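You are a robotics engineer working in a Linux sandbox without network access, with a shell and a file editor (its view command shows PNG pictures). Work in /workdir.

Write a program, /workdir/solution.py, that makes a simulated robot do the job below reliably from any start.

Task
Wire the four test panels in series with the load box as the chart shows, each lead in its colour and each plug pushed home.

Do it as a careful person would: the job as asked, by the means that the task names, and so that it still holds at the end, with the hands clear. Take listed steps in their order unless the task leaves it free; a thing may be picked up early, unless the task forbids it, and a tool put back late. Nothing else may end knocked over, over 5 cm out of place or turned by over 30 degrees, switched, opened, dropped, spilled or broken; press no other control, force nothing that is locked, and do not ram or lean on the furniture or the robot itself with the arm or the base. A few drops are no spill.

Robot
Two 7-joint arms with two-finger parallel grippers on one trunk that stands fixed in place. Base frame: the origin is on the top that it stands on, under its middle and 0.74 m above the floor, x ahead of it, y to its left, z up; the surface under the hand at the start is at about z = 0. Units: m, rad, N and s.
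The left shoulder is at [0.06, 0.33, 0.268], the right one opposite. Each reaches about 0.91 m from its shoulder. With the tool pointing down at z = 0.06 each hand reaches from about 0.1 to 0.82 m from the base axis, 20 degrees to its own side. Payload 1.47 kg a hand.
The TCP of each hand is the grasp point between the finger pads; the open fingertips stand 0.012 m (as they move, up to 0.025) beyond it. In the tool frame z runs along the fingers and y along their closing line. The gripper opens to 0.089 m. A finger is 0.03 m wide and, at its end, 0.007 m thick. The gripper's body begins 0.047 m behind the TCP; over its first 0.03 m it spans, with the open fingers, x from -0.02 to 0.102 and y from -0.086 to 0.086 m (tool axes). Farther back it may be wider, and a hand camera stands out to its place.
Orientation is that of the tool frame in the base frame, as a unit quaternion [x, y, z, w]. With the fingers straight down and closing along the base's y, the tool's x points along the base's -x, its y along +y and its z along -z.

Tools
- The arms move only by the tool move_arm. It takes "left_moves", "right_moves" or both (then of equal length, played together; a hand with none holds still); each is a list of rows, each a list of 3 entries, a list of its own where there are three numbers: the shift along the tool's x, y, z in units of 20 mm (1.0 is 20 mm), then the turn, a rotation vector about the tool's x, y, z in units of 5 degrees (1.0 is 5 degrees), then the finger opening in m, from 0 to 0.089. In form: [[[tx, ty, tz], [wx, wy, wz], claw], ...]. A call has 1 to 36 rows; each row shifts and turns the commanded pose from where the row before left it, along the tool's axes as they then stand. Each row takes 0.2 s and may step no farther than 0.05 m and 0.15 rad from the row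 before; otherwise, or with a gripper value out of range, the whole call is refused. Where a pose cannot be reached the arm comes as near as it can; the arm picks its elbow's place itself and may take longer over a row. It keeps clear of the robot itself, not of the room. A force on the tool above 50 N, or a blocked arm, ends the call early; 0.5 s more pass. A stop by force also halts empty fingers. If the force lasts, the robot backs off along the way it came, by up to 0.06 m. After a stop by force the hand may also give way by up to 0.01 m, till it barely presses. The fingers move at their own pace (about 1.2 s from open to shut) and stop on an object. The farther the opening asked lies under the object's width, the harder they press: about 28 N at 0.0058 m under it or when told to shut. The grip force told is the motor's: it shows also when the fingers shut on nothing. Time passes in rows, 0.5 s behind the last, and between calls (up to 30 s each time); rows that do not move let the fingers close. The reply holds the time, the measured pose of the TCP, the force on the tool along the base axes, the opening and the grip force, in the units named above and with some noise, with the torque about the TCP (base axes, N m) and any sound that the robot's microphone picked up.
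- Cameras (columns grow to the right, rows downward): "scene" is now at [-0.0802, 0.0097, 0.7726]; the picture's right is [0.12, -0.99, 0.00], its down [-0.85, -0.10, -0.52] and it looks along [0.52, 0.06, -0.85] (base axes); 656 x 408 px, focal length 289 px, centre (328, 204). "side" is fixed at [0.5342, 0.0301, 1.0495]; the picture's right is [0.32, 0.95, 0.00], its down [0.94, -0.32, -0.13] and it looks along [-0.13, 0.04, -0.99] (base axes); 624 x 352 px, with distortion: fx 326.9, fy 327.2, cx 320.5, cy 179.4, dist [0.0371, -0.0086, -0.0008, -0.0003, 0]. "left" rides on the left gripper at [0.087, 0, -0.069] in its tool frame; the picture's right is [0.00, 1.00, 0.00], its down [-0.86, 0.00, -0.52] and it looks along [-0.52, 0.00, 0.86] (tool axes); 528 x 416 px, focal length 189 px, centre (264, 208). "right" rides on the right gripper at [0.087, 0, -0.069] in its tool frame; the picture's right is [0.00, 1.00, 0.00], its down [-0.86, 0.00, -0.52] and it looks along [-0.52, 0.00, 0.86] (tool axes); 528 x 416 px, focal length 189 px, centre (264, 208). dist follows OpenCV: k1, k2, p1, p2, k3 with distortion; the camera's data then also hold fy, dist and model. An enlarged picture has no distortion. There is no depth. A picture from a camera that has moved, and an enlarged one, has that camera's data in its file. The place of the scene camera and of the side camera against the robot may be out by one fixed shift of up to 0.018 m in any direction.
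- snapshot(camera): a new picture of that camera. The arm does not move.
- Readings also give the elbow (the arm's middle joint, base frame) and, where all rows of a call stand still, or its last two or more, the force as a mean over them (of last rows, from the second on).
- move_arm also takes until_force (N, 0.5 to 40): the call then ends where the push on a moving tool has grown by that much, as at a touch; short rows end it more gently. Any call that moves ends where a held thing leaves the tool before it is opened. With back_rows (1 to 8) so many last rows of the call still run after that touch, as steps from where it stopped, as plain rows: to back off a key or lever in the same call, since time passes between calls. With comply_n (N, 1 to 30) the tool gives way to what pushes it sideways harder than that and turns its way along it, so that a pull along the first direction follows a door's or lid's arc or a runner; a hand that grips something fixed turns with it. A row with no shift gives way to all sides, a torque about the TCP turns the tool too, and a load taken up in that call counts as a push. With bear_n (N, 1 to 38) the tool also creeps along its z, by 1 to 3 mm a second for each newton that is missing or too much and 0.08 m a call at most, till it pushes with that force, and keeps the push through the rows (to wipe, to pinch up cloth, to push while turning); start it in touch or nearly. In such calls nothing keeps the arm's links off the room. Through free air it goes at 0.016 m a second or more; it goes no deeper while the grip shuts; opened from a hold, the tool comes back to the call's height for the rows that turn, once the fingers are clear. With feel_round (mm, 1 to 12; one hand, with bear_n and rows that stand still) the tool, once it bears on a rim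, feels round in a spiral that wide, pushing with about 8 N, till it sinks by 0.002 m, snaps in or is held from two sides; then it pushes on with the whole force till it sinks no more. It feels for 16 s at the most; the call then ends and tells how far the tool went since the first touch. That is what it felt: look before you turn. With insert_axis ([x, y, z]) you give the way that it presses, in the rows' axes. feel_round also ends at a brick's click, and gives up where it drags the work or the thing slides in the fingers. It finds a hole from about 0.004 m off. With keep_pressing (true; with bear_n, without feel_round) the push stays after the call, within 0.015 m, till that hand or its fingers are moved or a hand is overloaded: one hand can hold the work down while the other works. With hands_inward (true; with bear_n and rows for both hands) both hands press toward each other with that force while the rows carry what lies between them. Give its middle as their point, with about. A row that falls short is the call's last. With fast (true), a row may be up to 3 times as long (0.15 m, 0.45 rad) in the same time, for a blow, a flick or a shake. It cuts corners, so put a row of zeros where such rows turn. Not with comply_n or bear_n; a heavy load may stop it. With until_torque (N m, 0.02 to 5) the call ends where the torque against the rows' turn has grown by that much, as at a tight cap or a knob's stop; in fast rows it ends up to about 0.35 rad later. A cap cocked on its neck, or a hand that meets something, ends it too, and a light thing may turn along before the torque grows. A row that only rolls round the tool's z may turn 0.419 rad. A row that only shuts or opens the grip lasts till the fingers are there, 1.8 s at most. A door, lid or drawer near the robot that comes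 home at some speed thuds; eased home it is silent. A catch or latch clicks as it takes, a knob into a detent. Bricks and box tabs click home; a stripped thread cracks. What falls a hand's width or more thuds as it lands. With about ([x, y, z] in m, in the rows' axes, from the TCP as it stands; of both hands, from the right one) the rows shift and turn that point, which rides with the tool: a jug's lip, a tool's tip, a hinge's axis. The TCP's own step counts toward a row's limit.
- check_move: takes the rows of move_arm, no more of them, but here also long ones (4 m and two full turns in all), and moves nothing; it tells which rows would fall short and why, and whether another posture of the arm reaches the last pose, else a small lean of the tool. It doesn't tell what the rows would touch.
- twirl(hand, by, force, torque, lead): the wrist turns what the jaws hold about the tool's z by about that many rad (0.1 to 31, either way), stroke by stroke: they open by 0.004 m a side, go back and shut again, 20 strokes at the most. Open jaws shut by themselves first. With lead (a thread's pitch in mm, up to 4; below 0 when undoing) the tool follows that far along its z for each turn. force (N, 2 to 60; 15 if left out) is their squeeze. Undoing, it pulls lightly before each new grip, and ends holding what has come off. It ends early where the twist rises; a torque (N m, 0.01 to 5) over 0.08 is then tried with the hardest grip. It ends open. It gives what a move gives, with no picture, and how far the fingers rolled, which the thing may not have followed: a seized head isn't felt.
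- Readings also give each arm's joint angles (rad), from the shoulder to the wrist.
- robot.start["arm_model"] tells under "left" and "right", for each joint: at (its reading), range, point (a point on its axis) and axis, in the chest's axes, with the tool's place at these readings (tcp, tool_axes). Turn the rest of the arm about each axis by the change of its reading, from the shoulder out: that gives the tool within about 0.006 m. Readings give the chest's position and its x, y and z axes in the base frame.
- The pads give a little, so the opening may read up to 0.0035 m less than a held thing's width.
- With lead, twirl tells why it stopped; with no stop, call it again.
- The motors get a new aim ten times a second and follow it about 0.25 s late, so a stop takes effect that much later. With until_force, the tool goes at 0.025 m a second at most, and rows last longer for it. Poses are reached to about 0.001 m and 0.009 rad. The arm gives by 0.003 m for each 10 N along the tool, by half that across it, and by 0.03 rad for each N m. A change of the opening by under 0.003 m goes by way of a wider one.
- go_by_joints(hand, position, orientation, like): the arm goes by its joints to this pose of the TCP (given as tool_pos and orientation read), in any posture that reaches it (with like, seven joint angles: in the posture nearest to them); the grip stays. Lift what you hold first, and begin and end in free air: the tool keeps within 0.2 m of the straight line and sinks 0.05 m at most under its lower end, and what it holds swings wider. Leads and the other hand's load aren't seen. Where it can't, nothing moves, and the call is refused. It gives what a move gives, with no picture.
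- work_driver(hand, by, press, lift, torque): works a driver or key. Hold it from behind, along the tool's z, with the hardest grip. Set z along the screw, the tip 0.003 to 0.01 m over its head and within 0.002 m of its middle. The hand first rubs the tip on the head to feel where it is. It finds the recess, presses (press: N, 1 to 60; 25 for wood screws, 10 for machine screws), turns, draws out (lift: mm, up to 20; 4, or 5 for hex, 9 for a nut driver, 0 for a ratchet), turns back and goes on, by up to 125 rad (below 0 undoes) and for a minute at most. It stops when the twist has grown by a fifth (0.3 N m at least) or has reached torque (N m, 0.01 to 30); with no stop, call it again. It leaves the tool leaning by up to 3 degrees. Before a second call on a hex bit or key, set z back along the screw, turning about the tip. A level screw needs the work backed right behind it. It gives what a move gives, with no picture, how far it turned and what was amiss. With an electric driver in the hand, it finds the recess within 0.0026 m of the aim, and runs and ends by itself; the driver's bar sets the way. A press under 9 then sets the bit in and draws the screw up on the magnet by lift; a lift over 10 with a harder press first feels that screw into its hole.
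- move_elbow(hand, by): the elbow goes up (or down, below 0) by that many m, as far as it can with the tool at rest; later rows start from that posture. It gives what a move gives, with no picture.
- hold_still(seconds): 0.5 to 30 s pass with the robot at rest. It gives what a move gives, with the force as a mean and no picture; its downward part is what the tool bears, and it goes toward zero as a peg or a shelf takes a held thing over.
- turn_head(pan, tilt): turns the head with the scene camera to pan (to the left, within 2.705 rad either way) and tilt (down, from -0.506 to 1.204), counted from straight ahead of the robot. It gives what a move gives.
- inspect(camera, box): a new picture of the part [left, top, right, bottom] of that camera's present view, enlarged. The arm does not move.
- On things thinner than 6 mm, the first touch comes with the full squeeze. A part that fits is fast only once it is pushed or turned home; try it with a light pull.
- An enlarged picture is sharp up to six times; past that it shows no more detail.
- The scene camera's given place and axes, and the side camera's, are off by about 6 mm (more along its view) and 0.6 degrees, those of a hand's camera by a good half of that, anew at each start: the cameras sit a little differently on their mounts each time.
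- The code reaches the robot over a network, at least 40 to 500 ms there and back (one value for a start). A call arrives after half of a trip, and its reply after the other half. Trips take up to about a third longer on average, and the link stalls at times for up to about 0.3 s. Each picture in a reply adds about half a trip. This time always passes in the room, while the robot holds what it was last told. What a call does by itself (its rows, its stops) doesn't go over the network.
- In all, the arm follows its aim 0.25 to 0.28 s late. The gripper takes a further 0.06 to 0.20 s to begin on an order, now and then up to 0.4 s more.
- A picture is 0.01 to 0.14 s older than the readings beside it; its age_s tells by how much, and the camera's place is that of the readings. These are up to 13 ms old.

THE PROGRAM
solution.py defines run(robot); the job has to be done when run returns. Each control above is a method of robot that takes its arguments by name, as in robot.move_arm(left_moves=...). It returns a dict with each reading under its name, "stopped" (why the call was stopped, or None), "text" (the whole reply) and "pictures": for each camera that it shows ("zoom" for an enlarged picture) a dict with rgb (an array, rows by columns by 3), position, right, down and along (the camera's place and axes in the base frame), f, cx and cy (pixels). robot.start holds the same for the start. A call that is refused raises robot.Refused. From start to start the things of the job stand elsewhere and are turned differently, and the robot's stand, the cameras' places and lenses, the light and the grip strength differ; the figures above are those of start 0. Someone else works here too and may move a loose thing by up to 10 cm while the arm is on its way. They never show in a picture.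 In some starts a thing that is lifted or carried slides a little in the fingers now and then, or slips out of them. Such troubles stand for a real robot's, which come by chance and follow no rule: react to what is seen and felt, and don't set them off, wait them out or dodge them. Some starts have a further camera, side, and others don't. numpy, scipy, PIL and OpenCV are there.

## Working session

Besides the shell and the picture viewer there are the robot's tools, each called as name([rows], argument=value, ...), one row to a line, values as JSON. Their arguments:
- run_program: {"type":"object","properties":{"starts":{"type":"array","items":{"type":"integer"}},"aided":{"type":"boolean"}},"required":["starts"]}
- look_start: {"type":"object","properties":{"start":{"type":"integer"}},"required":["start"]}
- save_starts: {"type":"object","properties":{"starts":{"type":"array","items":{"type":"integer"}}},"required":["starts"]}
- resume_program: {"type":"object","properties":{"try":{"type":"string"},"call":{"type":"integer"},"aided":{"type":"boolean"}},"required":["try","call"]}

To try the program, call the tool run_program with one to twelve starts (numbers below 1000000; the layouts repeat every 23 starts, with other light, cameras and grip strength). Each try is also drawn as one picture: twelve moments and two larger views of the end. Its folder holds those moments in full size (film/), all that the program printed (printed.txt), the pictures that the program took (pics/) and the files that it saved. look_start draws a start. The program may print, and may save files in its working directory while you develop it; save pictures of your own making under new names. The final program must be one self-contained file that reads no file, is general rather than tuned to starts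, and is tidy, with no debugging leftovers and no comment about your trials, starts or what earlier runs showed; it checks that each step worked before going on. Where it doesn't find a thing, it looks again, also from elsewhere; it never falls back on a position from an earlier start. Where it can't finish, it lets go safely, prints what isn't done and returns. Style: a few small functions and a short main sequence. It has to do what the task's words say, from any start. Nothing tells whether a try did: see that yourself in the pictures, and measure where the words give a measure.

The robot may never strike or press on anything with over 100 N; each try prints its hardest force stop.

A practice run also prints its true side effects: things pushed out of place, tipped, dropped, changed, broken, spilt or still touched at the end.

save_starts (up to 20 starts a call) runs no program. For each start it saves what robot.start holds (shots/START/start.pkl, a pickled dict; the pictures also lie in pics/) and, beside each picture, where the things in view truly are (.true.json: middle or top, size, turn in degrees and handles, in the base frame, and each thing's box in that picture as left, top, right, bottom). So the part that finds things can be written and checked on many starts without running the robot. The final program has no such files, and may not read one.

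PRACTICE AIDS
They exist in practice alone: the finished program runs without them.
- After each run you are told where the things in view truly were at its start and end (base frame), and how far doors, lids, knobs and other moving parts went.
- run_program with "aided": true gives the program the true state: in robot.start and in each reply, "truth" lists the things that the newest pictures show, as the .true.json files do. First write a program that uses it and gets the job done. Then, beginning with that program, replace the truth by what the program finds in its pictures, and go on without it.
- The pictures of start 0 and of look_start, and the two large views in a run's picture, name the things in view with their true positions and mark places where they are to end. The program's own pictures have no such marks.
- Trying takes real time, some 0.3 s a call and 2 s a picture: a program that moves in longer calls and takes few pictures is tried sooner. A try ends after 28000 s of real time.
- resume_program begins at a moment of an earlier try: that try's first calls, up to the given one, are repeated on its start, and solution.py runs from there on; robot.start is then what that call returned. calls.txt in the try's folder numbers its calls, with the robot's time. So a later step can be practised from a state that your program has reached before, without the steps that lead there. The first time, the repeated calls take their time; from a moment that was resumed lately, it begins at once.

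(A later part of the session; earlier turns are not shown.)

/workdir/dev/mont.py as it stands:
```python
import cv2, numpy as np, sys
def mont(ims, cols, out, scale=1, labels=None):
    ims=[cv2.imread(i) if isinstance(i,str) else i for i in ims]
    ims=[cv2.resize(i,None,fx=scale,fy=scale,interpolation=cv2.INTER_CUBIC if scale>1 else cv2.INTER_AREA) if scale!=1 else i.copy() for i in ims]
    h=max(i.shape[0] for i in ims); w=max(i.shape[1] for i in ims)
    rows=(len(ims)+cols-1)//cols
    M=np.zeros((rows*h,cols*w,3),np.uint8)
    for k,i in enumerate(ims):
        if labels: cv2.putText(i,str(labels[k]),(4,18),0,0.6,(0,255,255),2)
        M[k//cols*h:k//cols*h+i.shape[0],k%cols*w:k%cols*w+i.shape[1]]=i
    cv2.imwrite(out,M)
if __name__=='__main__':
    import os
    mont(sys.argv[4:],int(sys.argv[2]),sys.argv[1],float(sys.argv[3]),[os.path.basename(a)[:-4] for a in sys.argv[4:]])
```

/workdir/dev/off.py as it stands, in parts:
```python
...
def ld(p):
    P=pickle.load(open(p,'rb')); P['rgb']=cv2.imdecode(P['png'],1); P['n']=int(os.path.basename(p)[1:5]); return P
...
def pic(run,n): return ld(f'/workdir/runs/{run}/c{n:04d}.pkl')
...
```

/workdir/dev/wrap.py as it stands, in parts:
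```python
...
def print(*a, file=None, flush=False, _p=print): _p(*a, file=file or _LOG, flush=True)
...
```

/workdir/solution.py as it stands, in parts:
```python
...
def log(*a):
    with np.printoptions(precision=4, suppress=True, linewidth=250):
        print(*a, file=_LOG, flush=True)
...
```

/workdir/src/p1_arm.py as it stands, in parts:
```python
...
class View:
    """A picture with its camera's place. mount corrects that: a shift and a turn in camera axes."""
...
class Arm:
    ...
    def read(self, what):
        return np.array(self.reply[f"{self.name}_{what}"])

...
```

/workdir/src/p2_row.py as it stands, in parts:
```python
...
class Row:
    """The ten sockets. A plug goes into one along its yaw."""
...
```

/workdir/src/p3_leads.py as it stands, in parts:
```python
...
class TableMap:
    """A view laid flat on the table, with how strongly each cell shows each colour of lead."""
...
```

View /workdir/tmp/a.png

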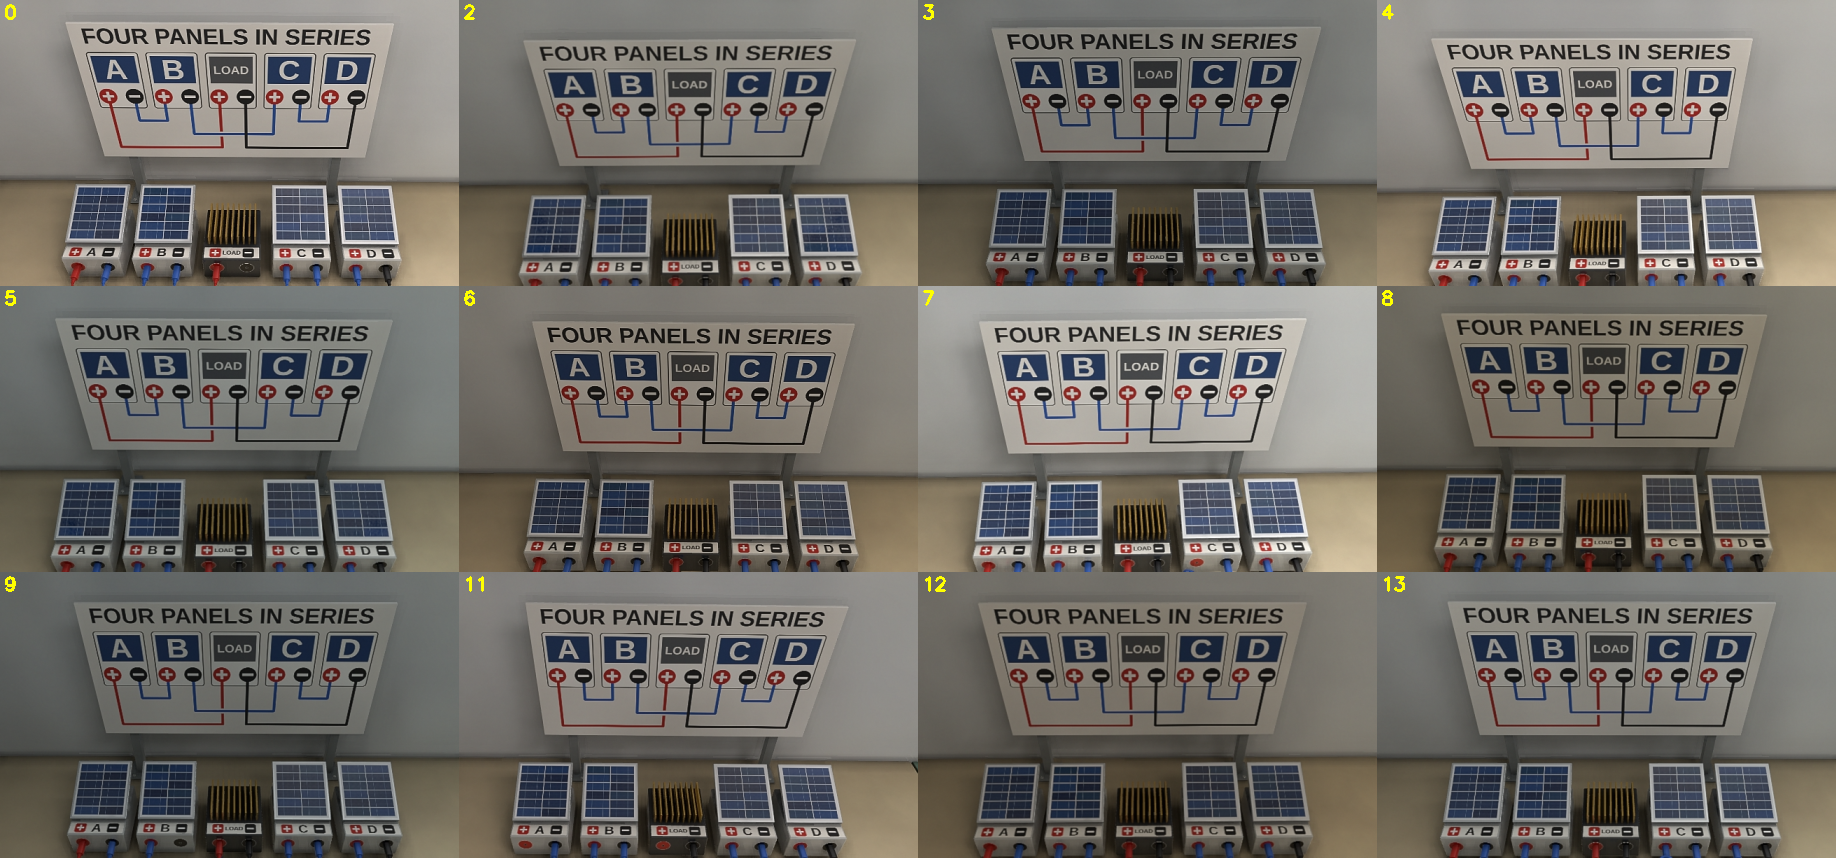

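View /workdir/tmp/b.png

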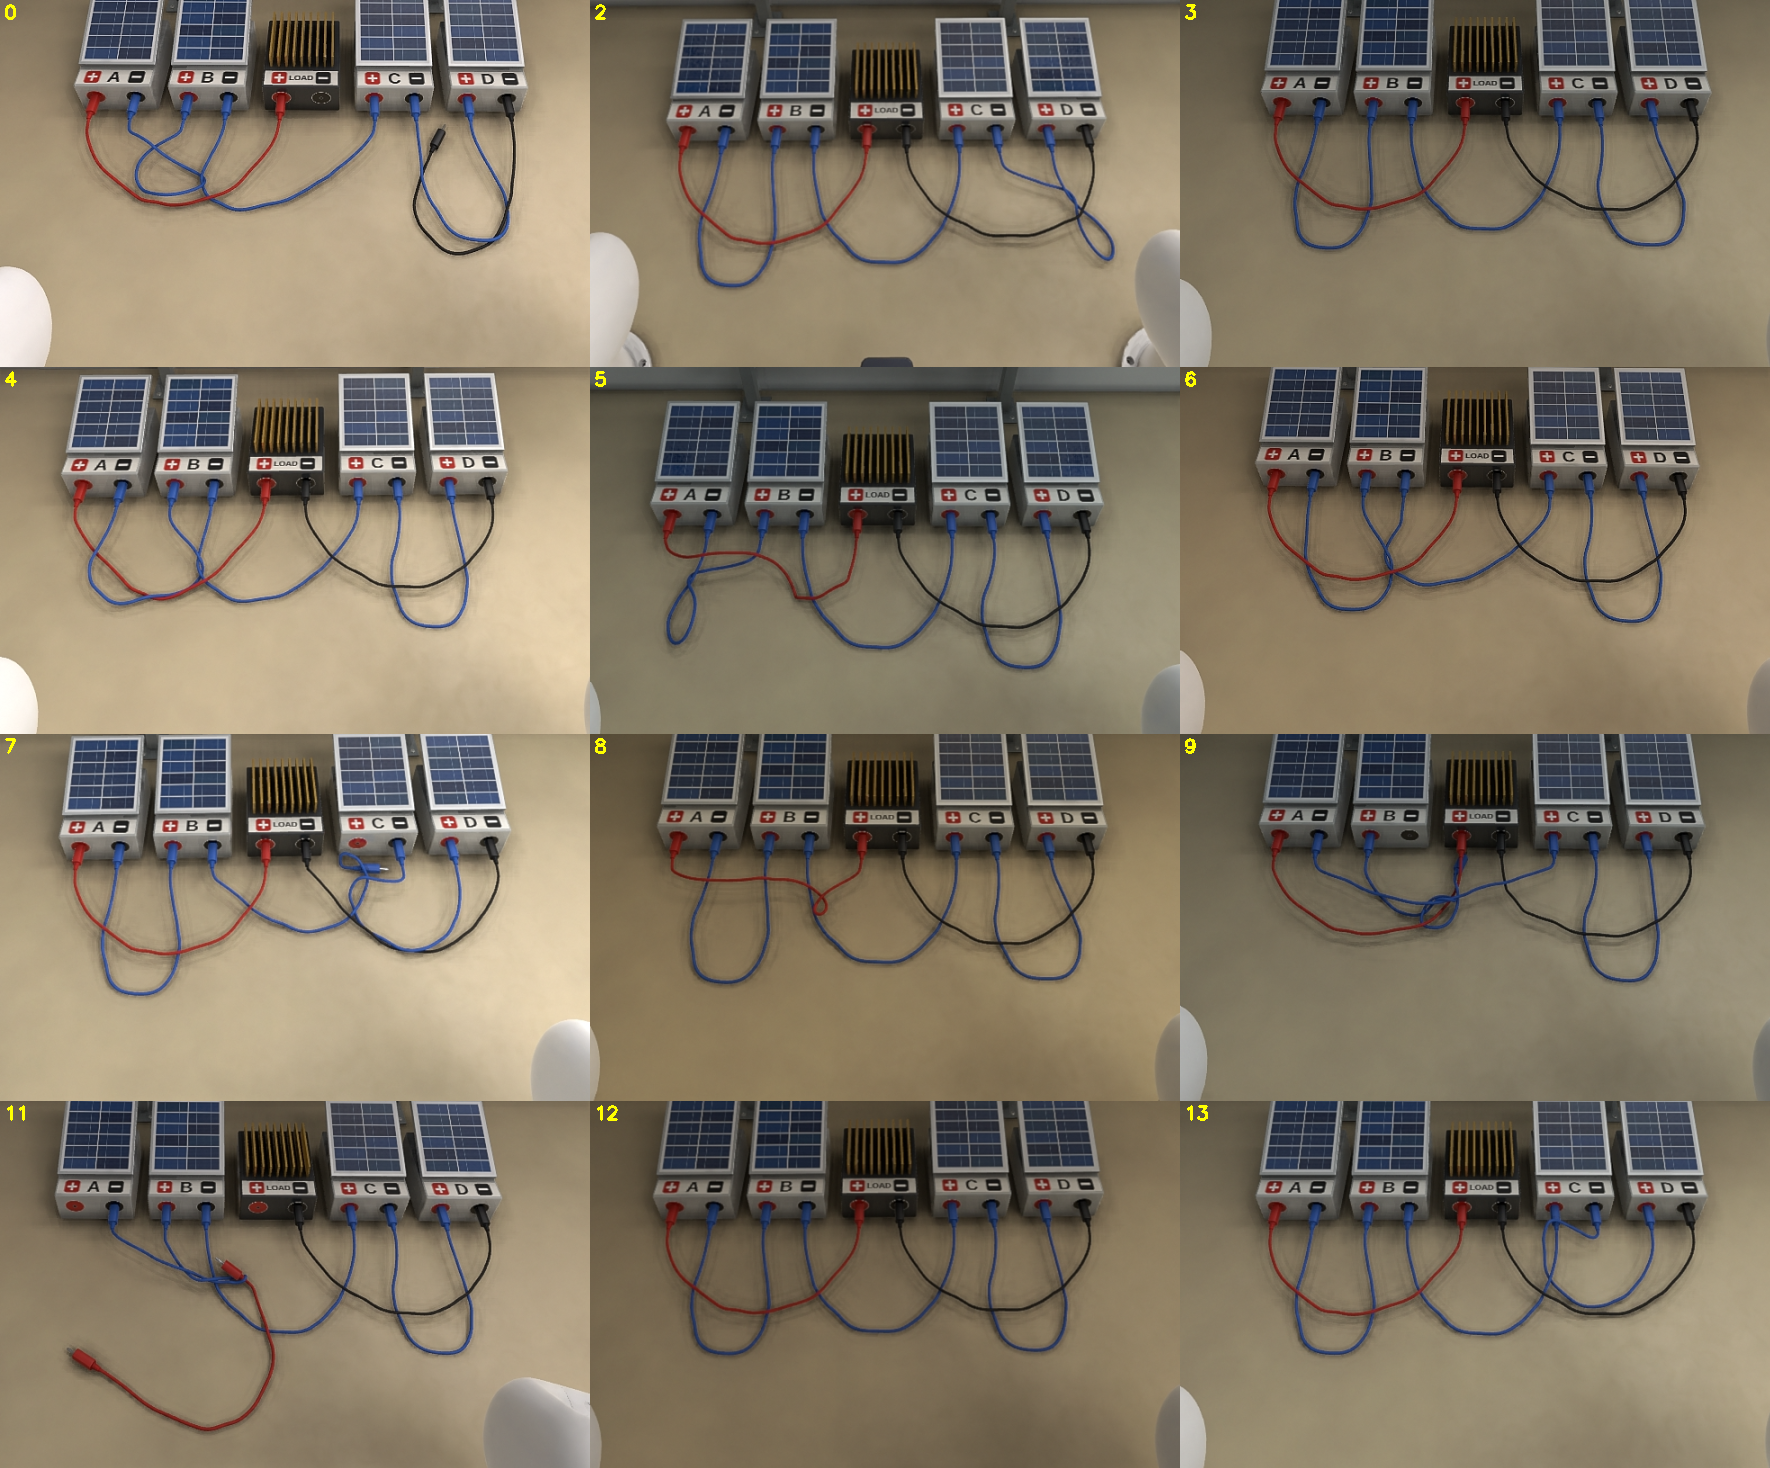

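```bash
cd /workdir && cat > dev/seq.py <<'E'
import sys,glob,os,cv2; sys.path.insert(0,'/workdir/dev')
from mont import mont
run,lo,hi=sys.argv[1],int(sys.argv[2]),int(sys.argv[3]); out=sys.argv[4] if len(sys.argv)>4 else 'tmp/a.png'
F=[f for f in sorted(glob.glob(f'/workdir/runs/{run}/s[0-9]*.png')) if lo<=int(os.path.basename(f)[1:5])<=hi]
mont([cv2.imread(f)[:400,130:830] for f in F],3,out,0.72,[os.path.basename(f)[1:5] for f in F])
E
cat > dev/ev.sh <<'E'
#!/bin/bash
# ev.sh run lo hi [pattern]
awk -v lo=$2 -v hi=$3 '/^[0-9]+ /{n=$1} n>=lo&&n<=hi' /workdir/runs/$1/log.txt | grep -E "${4:-^(SURVEY|PLUG_IN|PICK|HELD|DRAW|UNPLUG|TROUBLE)}" | sed -E 's/lay_wire>advance>//; s/plug_in>//; s/ +/ /g; s/ 0.0065\]/]/; s/extra \[\]//' | cut -c1-${5:-150}
E
chmod +x dev/ev.sh; python3 dev/seq.py 010_start9 0 150; python3 dev/seq.py 010_start11 0 245 tmp/b.png; dev/ev.sh 010_start9 0 160;  dev/ev.sh 010_start11 210 232 '.' 260
```

```text
SURVEY 32 [1.41-1.39 c4 L388 m12] [1.40-1.40 c4 L384 m12] [1.36-1.35 c5 L384 m65] 
PLUG_IN blue [ 0.4041 -0.0038] 12 -> 2
PICK 34 score 1.39 (0.0, 0.0, False) err along -0.8 left 0.8 yaw -1 tilt 90 z 0.007
HELD 44 pin [33.4 0. 22. ] pitch 0.1 level 22.1 len 10.1 stripes 1.5 true tip [34. 0.2 21.4] pitch 0
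SURVEY 57 [2-1.32 c6 L392 m58] [1.40-1.37 c5 L384 m58] [1.35-1.35 c5 L384 m65] 
PLUG_IN blue [0.3781 0.1269] -12 -> 1
PICK 59 score 1.26 (0.016, 0.0, False) err along -1.2 left 1.2 yaw 2 tilt 90 z 0.007
HELD 69 pin [33.3 0. 23.2] pitch 4.3 level 25.7 len 9.3 stripes 3.5 true tip [33.9 -0.7 22.7] pitch 4
SURVEY 82 [2-1.39 c17 L380 m24] [1-1.37 c5 L372 m24] [1.39-1.34 c5 L384 m64] 
UNPLUG 1
SURVEY 99 [2-x c5 L384 m0] [1.40-x c10 L368 m22] [1.38-1.38 c5 L384 m0] [1.38-1.35 c5 L384 m65] 
SURVEY 103 [2-x c5 L384 m1] [1.37-1.35 c5 L380 m65] [1.35-1.35 c8 L388 m1] [1.34-x c11 L368 m25] 
SURVEY 107 [2-1.39 c11 L380 m3] [1.39-1.38 c7 L388 m3] [1.37-1.36 c5 L384 m65] 
PLUG_IN blue [0.3276 0.1029] -40 -> 1
PICK 109 score 1.37 (0.0, 0.0, False) err along -1.0 left -0.0 yaw 1 tilt 81 z 0.009
HELD 118 pin [30.6 0. 26.8] pitch -10.5 level 21.1 len 12.0 stripes 1.6 true tip [33.2 -0.5 22.9] pitch -9
TROUBLE the plug has shifted in the fingers
SURVEY 126 [2-1.40 c13 L372 m2] [1.39-1.38 c4 L388 m2] [1.38-1.35 c5 L384 m65] 
PLUG_IN blue [0.3909 0.2404] 7 -> 1
PICK 128 score 1.39 (0.032, 0.0, False) err along -1.9 left 1.3 yaw 2 tilt 77 z 0.009
HELD 136 pin [27.3 0. 31.4] pitch -13.7 level 24.8 len 12.6 stripes 4.7 true tip [30.3 -0.6 28.3] pitch -14
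TROUBLE the plug has shifted in the fingers
SURVEY 144 [2-1.41 c14 L372 m3] [1.38-1.37 c4 L388 m3] [1.38-1.35 c5 L384 m65] extra [1.03]
PLUG_IN blue [0.3886 0.257] 13 -> 1
PICK 146 score 1.40 (-0.008, 0.005, True) err along -1.5 left 0.3 yaw 3 tilt 69 z 0.011
HELD 156 pin [38.2 0. 25. ] pitch -2.9 level 23.0 len 11.0 stripes 2.2 true tip [39.7 0.2 23.1] pitch -2
TROUBLE the plug has shifted in the fingers
210 see_home>standing_out>look_at>look inspect {'camera': 'right', 'box': [198, 45, 317, 138]}
HOME 210 6 body 0.111 out -0.1 blue [-13. -0.1 0.4] 90
211 survey>map_table>use>park>rise>move R t=471.4 [0.3536, -0.2076, 0.1594] yaw -0.1 F [-0.4, -0.3, 0.4] w 0.0245 ey -0.36 
212 survey>map_table>use>park>swing R t=473.2 [0.34, -0.4199, 0.3607] yaw -0.1 F [0.2, -0.1, 0.0] w 0.0245 ey -0.2914 
213 survey>map_table>swing L t=475.4 [0.3213, 0.143, 0.4816] yaw -0.1 F [0.1, -0.3, 0.7] w 0.0246 ey 0.3627 
214 survey>map_table>look inspect {'camera': 'left', 'box': [66, 52, 264, 208]}
215 survey>map_table>look inspect {'camera': 'left', 'box': [264, 52, 462, 208]}
SURVEY 215 [1.41-1.29 c8 L380 m67] 
PLUG_IN red [0.3316 0.1575] 60 -> 4
216 pick>swing L t=483.4 [0.3292, 0.1534, 0.1499] yaw 59.9 F [0.0, -0.2, 0.0] w 0.0246 ey 0.3634 
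217 pick>look_at>look inspect {'camera': 'left', 'box': [176, 103, 342, 233]}
PICK 217 score 1.40 (0.02, 0.0, False) err along -0.3 left -0.9 yaw 0 tilt 90 z 0.007
218 pick>grip_plug>move L t=486.9 [0.3378, 0.166, 0.0704] yaw 59.8 F [0.2, -0.1, -0.5] w 0.0246 ey 0.3299 
219 pick>grip_plug>settle>move L t=488.0 [0.3383, 0.1689, 0.0721] yaw 58.9 F [-0.5, 0.1, -0.8] w 0.0246 ey 0.3338 
220 pick>grip_plug>move L t=492.1 [0.329, 0.1517, 0.0316] yaw 59.3 F [0.3, 1.2, -0.2] w 0.0246 ey 0.3064 {'until_force': 5} 
221 pick>grip_plug>set_claw>rest L t=493.7 [0.329, 0.1519, 0.0316] yaw 59.4 F [0.9, 0.2, -0.1] w 0.0128 ey 0.3064 
222 carry>move L t=504.6 [0.3514, -0.0337, 0.0815] yaw 9.4 F [2.4, 3.9, -1.4] w 0.0128 ey 0.2505 {'until_force': 5} ['stopped in row 14 (left hand): the force on the tool changed by as much as was asked; the ']
TROUBLE a lead got caught or slipped out while it was carried
223 lay_wire>free_hand>lay_down>move L t=508.0 [0.352, -0.0351, 0.0346] yaw 9.9 F [1.6, 1.8, 0.7] w 0.0128 ey 0.2268 {'until_force': 3} ['stopped in row 11 (left hand): the force on the tool changed by as much as was asked; the ']
224 lay_wire>free_hand>lay_down>let_go>set_claw>rest L t=509.4 [0.3505, -0.036, 0.035] yaw 9.9 F [-0.8, 0.6, 0.3] w 0.0248 ey 0.2268 
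225 lay_wire>free_hand>lay_down>let_go>move L t=512.2 [0.3512, -0.0369, 0.0824] yaw 9.8 F [-0.2, 0.1, -0.2] w 0.0248 ey 0.247 {'until_force': 8} 
226 lay_wire>free_hand>lay_down>let_go>rise>move L t=513.6 [0.3514, -0.035, 0.1502] yaw 9.8 F [-0.5, -0.3, -0.3] w 0.0248 ey 0.2716 
227 survey>map_table>swing L t=515.8 [0.3213, 0.1443, 0.4808] yaw 0.2 F [-0.6, 0.0, -0.4] w 0.0248 ey 0.3663 
228 survey>map_table>look inspect {'camera': 'left', 'box': [66, 52, 264, 208]}
229 survey>map_table>look inspect {'camera': 'left', 'box': [264, 52, 462, 208]}
SURVEY 229 [1.41-1.34 c10 L384 m69] 
PLUG_IN red [0.2493 0.1617] 40 -> 0
230 pick>swing L t=522.9 [0.31, 0.1263, 0.3397] yaw 17.5 F [-0.5, 0.2, -0.1] w 0.0248 ey 0.3878 ['the left forearm leant on something, up to 47 N', 'stops so far: 1', 'stopped (left hand): the arm was blocked; the commanded pose is now the measured one']
TROUBLE the left arm was stopped on its way
231 survey>map_table>swing L t=524.6 [0.322, 0.144, 0.4806] yaw 0.0 F [0.2, -0.3, 0.3] w 0.0248 ey 0.3639 ['the left forearm leant on something, up to 9 N', 'stops so far: 1']
232 survey>map_table>look inspect {'camera': 'left', 'box': [66, 52, 264, 208]}
```

View /workdir/tmp/a.png

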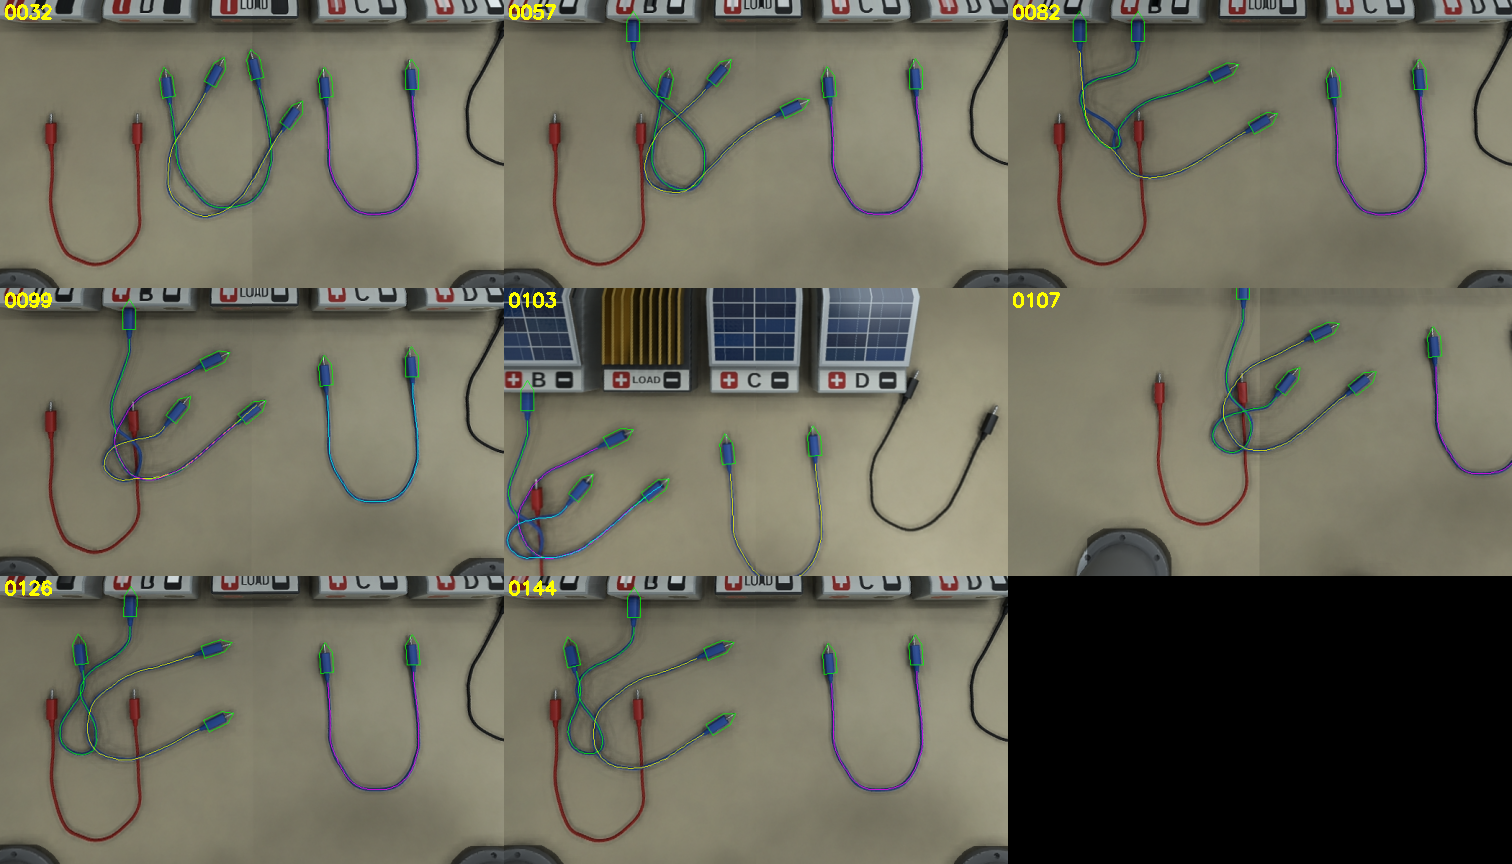

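View /workdir/tmp/b.png

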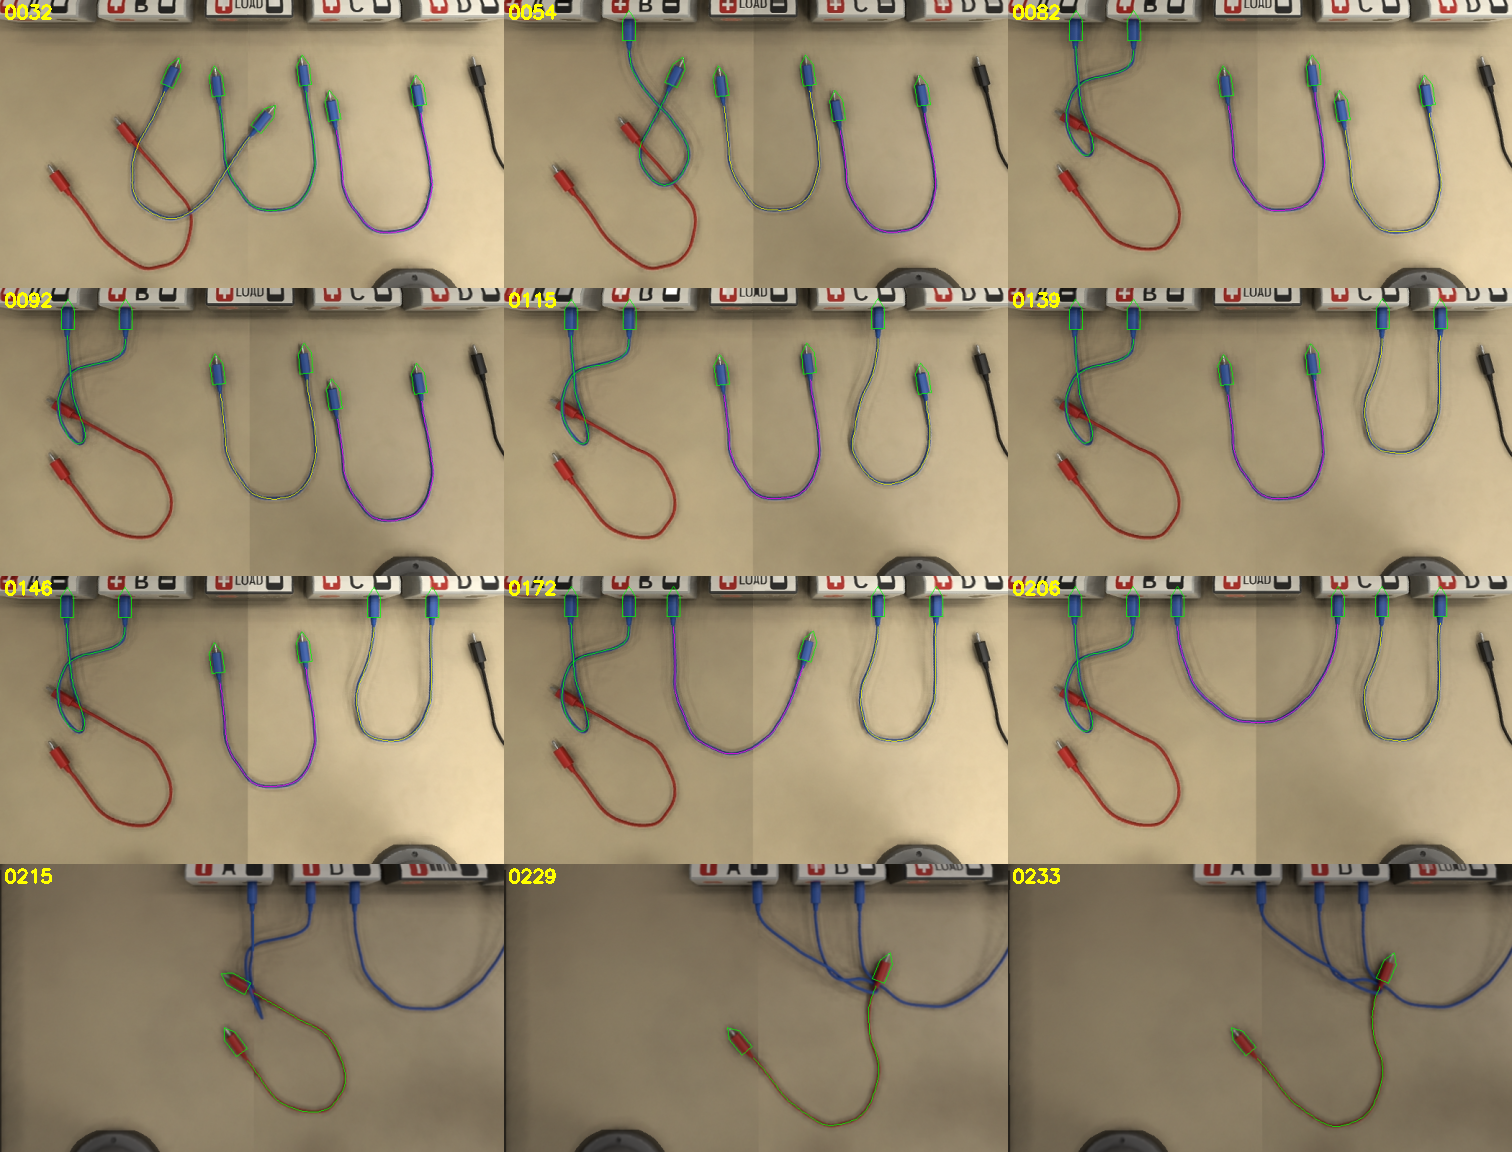

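```bash
cd /workdir && dev/ev.sh 010_start2 253 257 '.' 300; dev/ev.sh 010_start2 300 303 '.' 300; grep -h "leant" runs/010_*/log.txt | cut -c1-130 | awk 'NR%4==1' | head -8; grep -l leant runs/0*/log.txt; ls runs/010_start11/film; python3 - <<'E'
exec(open('dev/off.py').read())
for r,n in (('010_start11',229),('010_start11',217),('010_start2',257)):
    P=[p for p in glob.glob(f'runs/{r}/c*.pkl') if int(p[-8:-4])>=n]; P=ld(sorted(P)[0]); print({k:v for k,v in P['read'].items() if 'joint' in k or 'elbow' in k})
E
```

```text
253 let_go>rise>move R t=496.7 [0.3538, 0.295, 0.1506] yaw 0.6 F [-0.3, -0.1, 0.1] w 0.0247 ey -0.0829 
254 see_home>use>park>rise>move R t=497.5 [0.3535, 0.2949, 0.1595] yaw 0.6 F [-0.3, -0.5, -0.3] w 0.0247 ey -0.084 
255 see_home>use>park>swing R t=499.0 [0.4717, 0.134, 0.2534] yaw 1.9 F [-1.4, 0.0, 0.6] w 0.0247 ey -0.1761 ['stops so far: 1, the hardest at 50 N', 'stopped (right hand): the force on the tool passed its limit at 50 N (the readings are fro']
TROUBLE the right arm was stopped on its way
TROUBLE no plug sits squarely between the fingers
256 survey>map_table>swing R t=500.5 [0.2196, 0.2433, 0.361] yaw 0.2 F [-0.4, 0.4, -0.9] w 0.0247 ey -0.1512 ['stops so far: 1, the hardest at 50 N']
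257 survey>map_table>look inspect {'camera': 'right', 'box': [66, 52, 264, 208]}
300 draw_out>put_aside>lay_down>let_go>set_claw>rest L t=596.3 [0.1669, -0.2015, 0.0273] yaw 0.3 F [-0.3, 0.2, 0.9] w 0.0251 ey 0.1387 ['stops so far: 1, the hardest at 50 N']
301 draw_out>put_aside>lay_down>let_go>move L t=599.0 [0.1675, -0.2021, 0.0828] yaw 0.3 F [0.3, 0.4, -0.4] w 0.0251 ey 0.1609 {'until_force': 8} ['stops so far: 1, the hardest at 50 N']
302 draw_out>put_aside>lay_down>let_go>rise>move L t=600.0 [0.1663, -0.2016, 0.1097] yaw 0.3 F [0.8, -0.1, -0.4] w 0.0251 ey 0.1745 ['left hand out of reach, approached as far as the arm can: row 2 (row 2: the arm would meet', 'stops so far: 1, the hardest at 50 N']
303 survey>map_table>swing L t=601.9 [0.2212, -0.2484, 0.3607] yaw -0.3 F [-0.6, -0.4, 0.1] w 0.0251 ey 0.1435 ['stops so far: 1, the hardest at 50 N']
230 lay_wire>advance>plug_in>pick>swing L t=522.9 [0.31, 0.1263, 0.3397] yaw 17.5 F [-0.5, 0.2, -0.1] w 0.0248 ey 0.3878  ['the le
265 lay_wire>advance>plug_in>pick>swing L t=604.0 [0.3174, 0.1296, 0.3517] yaw 23.3 F [-1.1, 0.3, -0.2] w 0.0254 ey 0.3857  ['the 
447 lay_wire>advance>plug_in>pick>swing L t=1025.3 [0.313, 0.1248, 0.3164] yaw 31.2 F [-0.3, -0.5, 0.2] w 0.0247 ey 0.3876  ['the 
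486 lay_wire>advance>plug_in>pick>swing L t=1115.9 [0.3103, 0.1221, 0.3007] yaw 37.0 F [0.6, -0.8, -0.2] w 0.0247 ey 0.3753  ['the
626 lay_wire>advance>plug_in>pick>swing L t=1448.6 [0.3103, 0.1222, 0.3006] yaw 37.5 F [0.5, 0.2, -0.1] w 0.0248 ey 0.3908  ['the 
663 lay_wire>advance>plug_in>pick>swing L t=1541.7 [0.3097, 0.1237, 0.3224] yaw 11.1 F [0.0, 1.0, -1.4] w 0.0254 ey 0.3887  ['the 
704 lay_wire>advance>plug_in>pick>swing L t=1635.2 [0.3142, 0.1232, 0.3148] yaw 30.5 F [0.3, -1.2, -0.5] w 0.0244 ey 0.3848  ['the
runs/010_start11/log.txt
00_0s.png
01_41s.png
02_106s.png
03_157s.png
04_256s.png
05_398s.png
06_612s.png
07_811s.png
08_1009s.png
09_1188s.png
10_1467s.png
11_1721s.png
{'left_joint angles': [0.593, -0.394, 0.016, 1.686, 0.007, 1.847, 0.614], 'left_elbow': [0.0092, 0.3663, 0.5589], 'right_joint angles': [-0.307, -0.614, -0.002, 2.21, -0.003, 1.545, -0.307], 'right_elbow': [-0.0578, -0.2928, 0.5374]}
{'left_joint angles': [0.56, -0.396, 0.021, 2.667, 0.007, 0.874, 1.621], 'left_elbow': [0.0045, 0.3634, 0.5599], 'right_joint angles': [-0.307, -0.614, -0.002, 2.21, -0.003, 1.545, -0.307], 'right_elbow': [-0.0578, -0.2928, 0.5374]}
{'left_joint angles': [-0.309, -0.618, -0.002, 2.211, -0.002, 1.548, -0.309], 'left_elbow': [-0.062, 0.2943, 0.5362], 'right_joint angles': [1.3, 0.492, 0.0, 0.991, -0.002, 1.658, 1.295], 'right_elbow': [0.1076, -0.1512, 0.4982]}
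```

View /workdir/runs/010_start11/film.png

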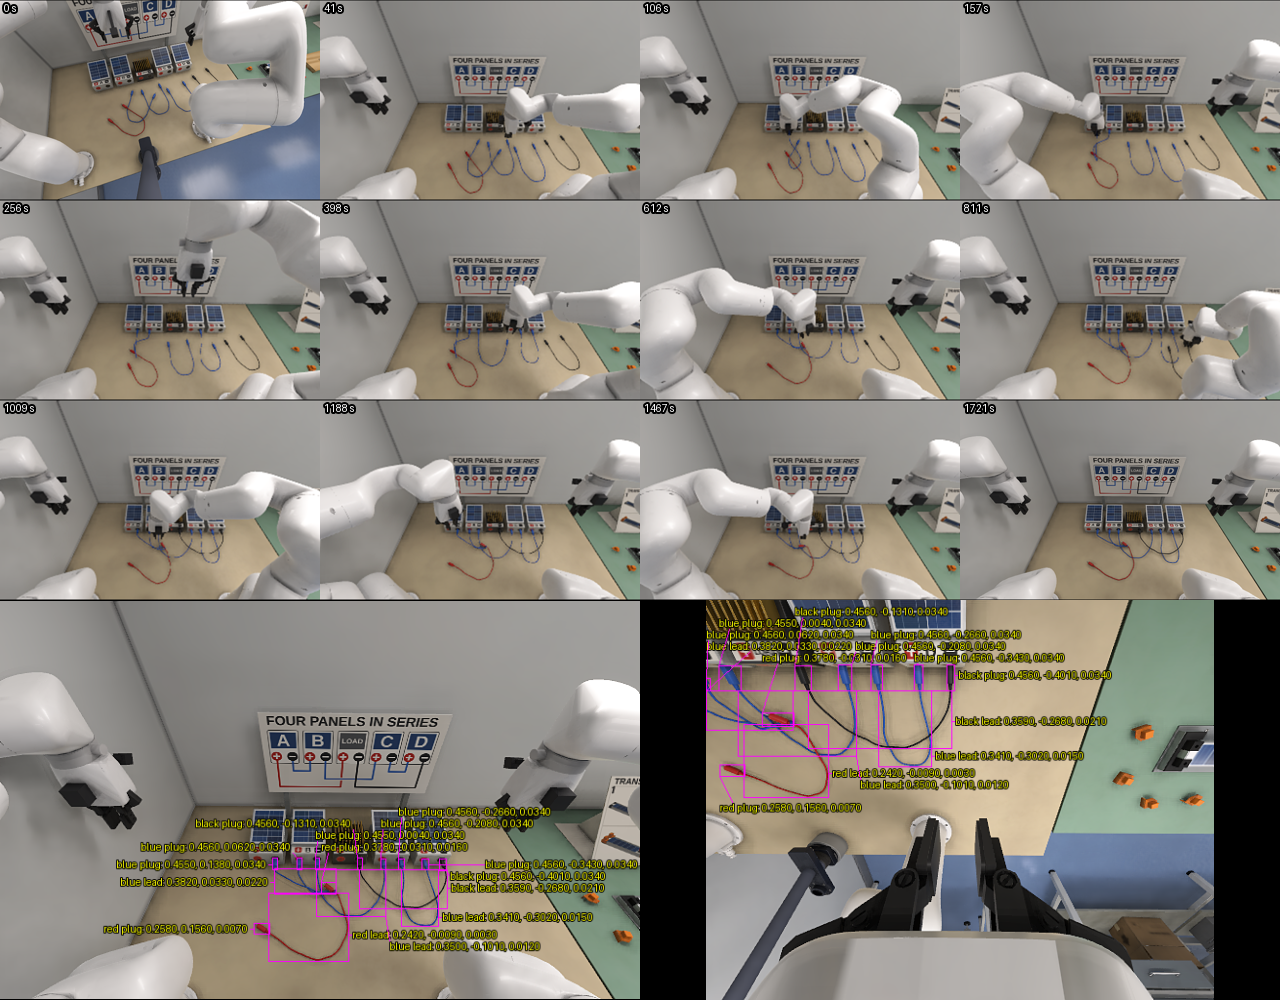

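```bash
cd /workdir && grep " L t=" runs/010_start11/log.txt | grep -v leant | awk '{for(i=1;i<NF;i++) if($i=="ey" && $(i+1)>0.368) print $1,$2,$5,$6,$7,$(i+1)}' | sed 's/lay_wire>advance>//' | head -8; cat >> dev/off.py <<'E'
import ast
def setup(run):
    l=[l for l in open(f'/workdir/runs/{run}/log.txt') if 'MOUNT' in l][-1]; m=ast.literal_eval(l.split('MOUNT')[1])
    d=np.array(l.split('[')[1].split(']')[0].split(),float).reshape(3,5).T
    return Row(d),dict(left=np.array(m[0]),right=np.array(m[1]))
def smap(r,n):
    row,M=setup(r); a,b=pic(r,n-1),pic(r,n)
    v=View(dict(a,rgb=np.hstack([a['rgb'],b['rgb']])),M[a['kw']['camera']]); return row,TableMap(v,row,v.origin-0.13*row.inward,np.array([.22,.48]))
E
python3 - <<'E'
exec(open('dev/off.py').read())
for s in (0,2,5,7,11):
    r=f'010_start{s}'; L=open(f'runs/{r}/log.txt').read().split('\n'); out=[]
    for col,sg in (('red',1),('black',-1)):
        k=[i for i,l in enumerate(L) if l.startswith('PLUG_IN '+col)][0]; n=int(L[k-1].split()[1]); row,T=smap(r,n)
        g=T.grid[T.off_table&(T.grid[...,0]>0.22)]; out.append((g[:,1]*sg)[g[:,1]*sg>0].min() if len(g) else None)
    print(s,row.middle,out)
E
python3 dev/seq.py 010_start7 0 290; dev/ev.sh 010_start7 100 290 | grep -v PLUG_IN
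```

```text
8 measure_row>swing [0.3151, 0.1238, 0.2107] 0.3784
14 measure_row>swing [0.3551, 0.0909, 0.1465] 0.3793
310 survey>map_table>swing [0.3213, 0.144, 0.4806] 0.3683
720 survey>map_table>swing [0.3215, 0.1441, 0.4809] 0.3707
0 [0.468  0.0478 0.    ] [np.float64(0.6374184006580418), np.float64(0.5456901783419582)]
2 [ 0.3672 -0.0028  0.    ] [np.float64(0.5863438139735462), np.float64(0.5924573550264539)]
5 [ 0.4176 -0.0023  0.    ] [np.float64(0.5907413116860525), np.float64(0.5945157813139477)]
7 [ 0.4676 -0.0522  0.    ] [np.float64(0.5384130252326073), np.float64(0.6454753887673927)]
11 [ 0.4687 -0.1023  0.    ] [np.float64(0.48752592289418684), np.float64(0.6956350341058133)]
SURVEY 118 [1-2 c4 L384 m72] [8-1.36 c5 L388 m2] [1.37-1.37 c5 L384 m2] 
PICK 120 score 1.38 (0.0, 0.0, False) err along -1.1 left -1.3 yaw 0 tilt 88 z 0.007
HELD 129 pin [33.4 0. 21.3] pitch -1.6 level 20.4 len 10.4 stripes 3.0 true tip [33.8 -0.1 21.1] pitch -2
SURVEY 142 [1-2 c5 L384 m72] [8-7 c6 L388 m10] [1.40-1.38 c6 L388 m10] 
SURVEY 149 [1-2 c5 L384 m72] [8-7 c6 L388 m10] [1.40-1.38 c6 L388 m10] 
PICK 151 score 1.37 (0.0, 0.0, False) err along -1.4 left 0.3 yaw 1 tilt 90 z 0.007
HELD 159 pin [35. 0. 20.3] pitch 0.8 level 20.8 len 10.0 stripes 3.7 true tip [35. -0.6 21.1] pitch 0
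SURVEY 171 [1-2 c5 L384 m72] [8-7 c7 L392 m11] [3-1.41 c5 L392 m11] 
DRAW OUT 4 [ 0.4137 -0.1425] 0.6593776022109599
SURVEY 183 [1-2 c5 L384 m72] [8-7 c7 L392 m60] [3-1.40 c17 L384 m60] 
PICK 185 score 1.36 (-0.004, 0.0, True) err along -1.5 left -1.4 yaw -55 tilt 78 z 0.009
HELD 195 pin [31.1 0. 29.3] pitch -11.4 level 23.1 len 12.2 stripes 3.4 true tip [33.7 0.3 24.4] pitch -11
TROUBLE the plug has shifted in the fingers
SURVEY 203 [1-2 c5 L384 m72] [8-7 c8 L392 m15] [3-x c5 L384 m15] [1.38-x c36 L384 m56] 
SURVEY 207 [1-2 c6 L372 m71] [8-7 c18 L388 m15] [3-1.36 c102 L296 m2] 
PICK 210 score 1.37 (0.0, 0.0, False) err along -1.3 left 0.0 yaw -115 tilt 75 z 0.01
HELD 219 pin [31.3 0. 25.4] pitch -10.1 level 19.8 len 11.9 stripes 7.5 true tip [34.4 -0.3 24.1] pitch -16
TROUBLE the plug has shifted in the fingers
SURVEY 227 [1-2 c4 L384 m72] [8-7 c7 L388 m17] [3-1.41 c16 L388 m17] 
PICK 229 score 1.35 (0.0, 0.0, False) err along -1.5 left -0.7 yaw -160 tilt 76 z 0.01
HELD 238 pin [30. 0. 27.5] pitch -12.4 level 20.9 len 12.3 stripes 3.9 true tip [33.3 -0. 23.7] pitch -14
TROUBLE the plug has shifted in the fingers
SURVEY 246 [1-2 c4 L384 m72] [8-7 c9 L396 m10] [3-x c5 L384 m10] [1.41-x c45 L376 m82] 
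SURVEY 250 [1-2 c6 L372 m71] [8-7 c19 L396 m9] [3-x c8 L384 m9] [1.37-x c49 L372 m237] 
SURVEY 254 [1-2 c4 L388 m72] [8-7 c8 L392 m15] [3-1.40 c16 L388 m15] 
PICK 256 score 1.36 (0.0, 0.0, False) err along -2.0 left -1.0 yaw -165 tilt 75 z 0.01
HELD 267 pin [28.8 0. 30.6] pitch -19.8 level 20.2 len 13.3 stripes 4.8 true tip [33.3 0.3 23.2] pitch -16
TROUBLE the plug has shifted in the fingers
SURVEY 275 [1-2 c4 L384 m72] [8-1.39 c21 L372 m29] [7-3 c9 L404 m29] 
UNPLUG 3
SURVEY 290 [1-2 c4 L384 m72] [8-7 c7 L392 m11] [1.39-1.38 c15 L384 m11] 
```

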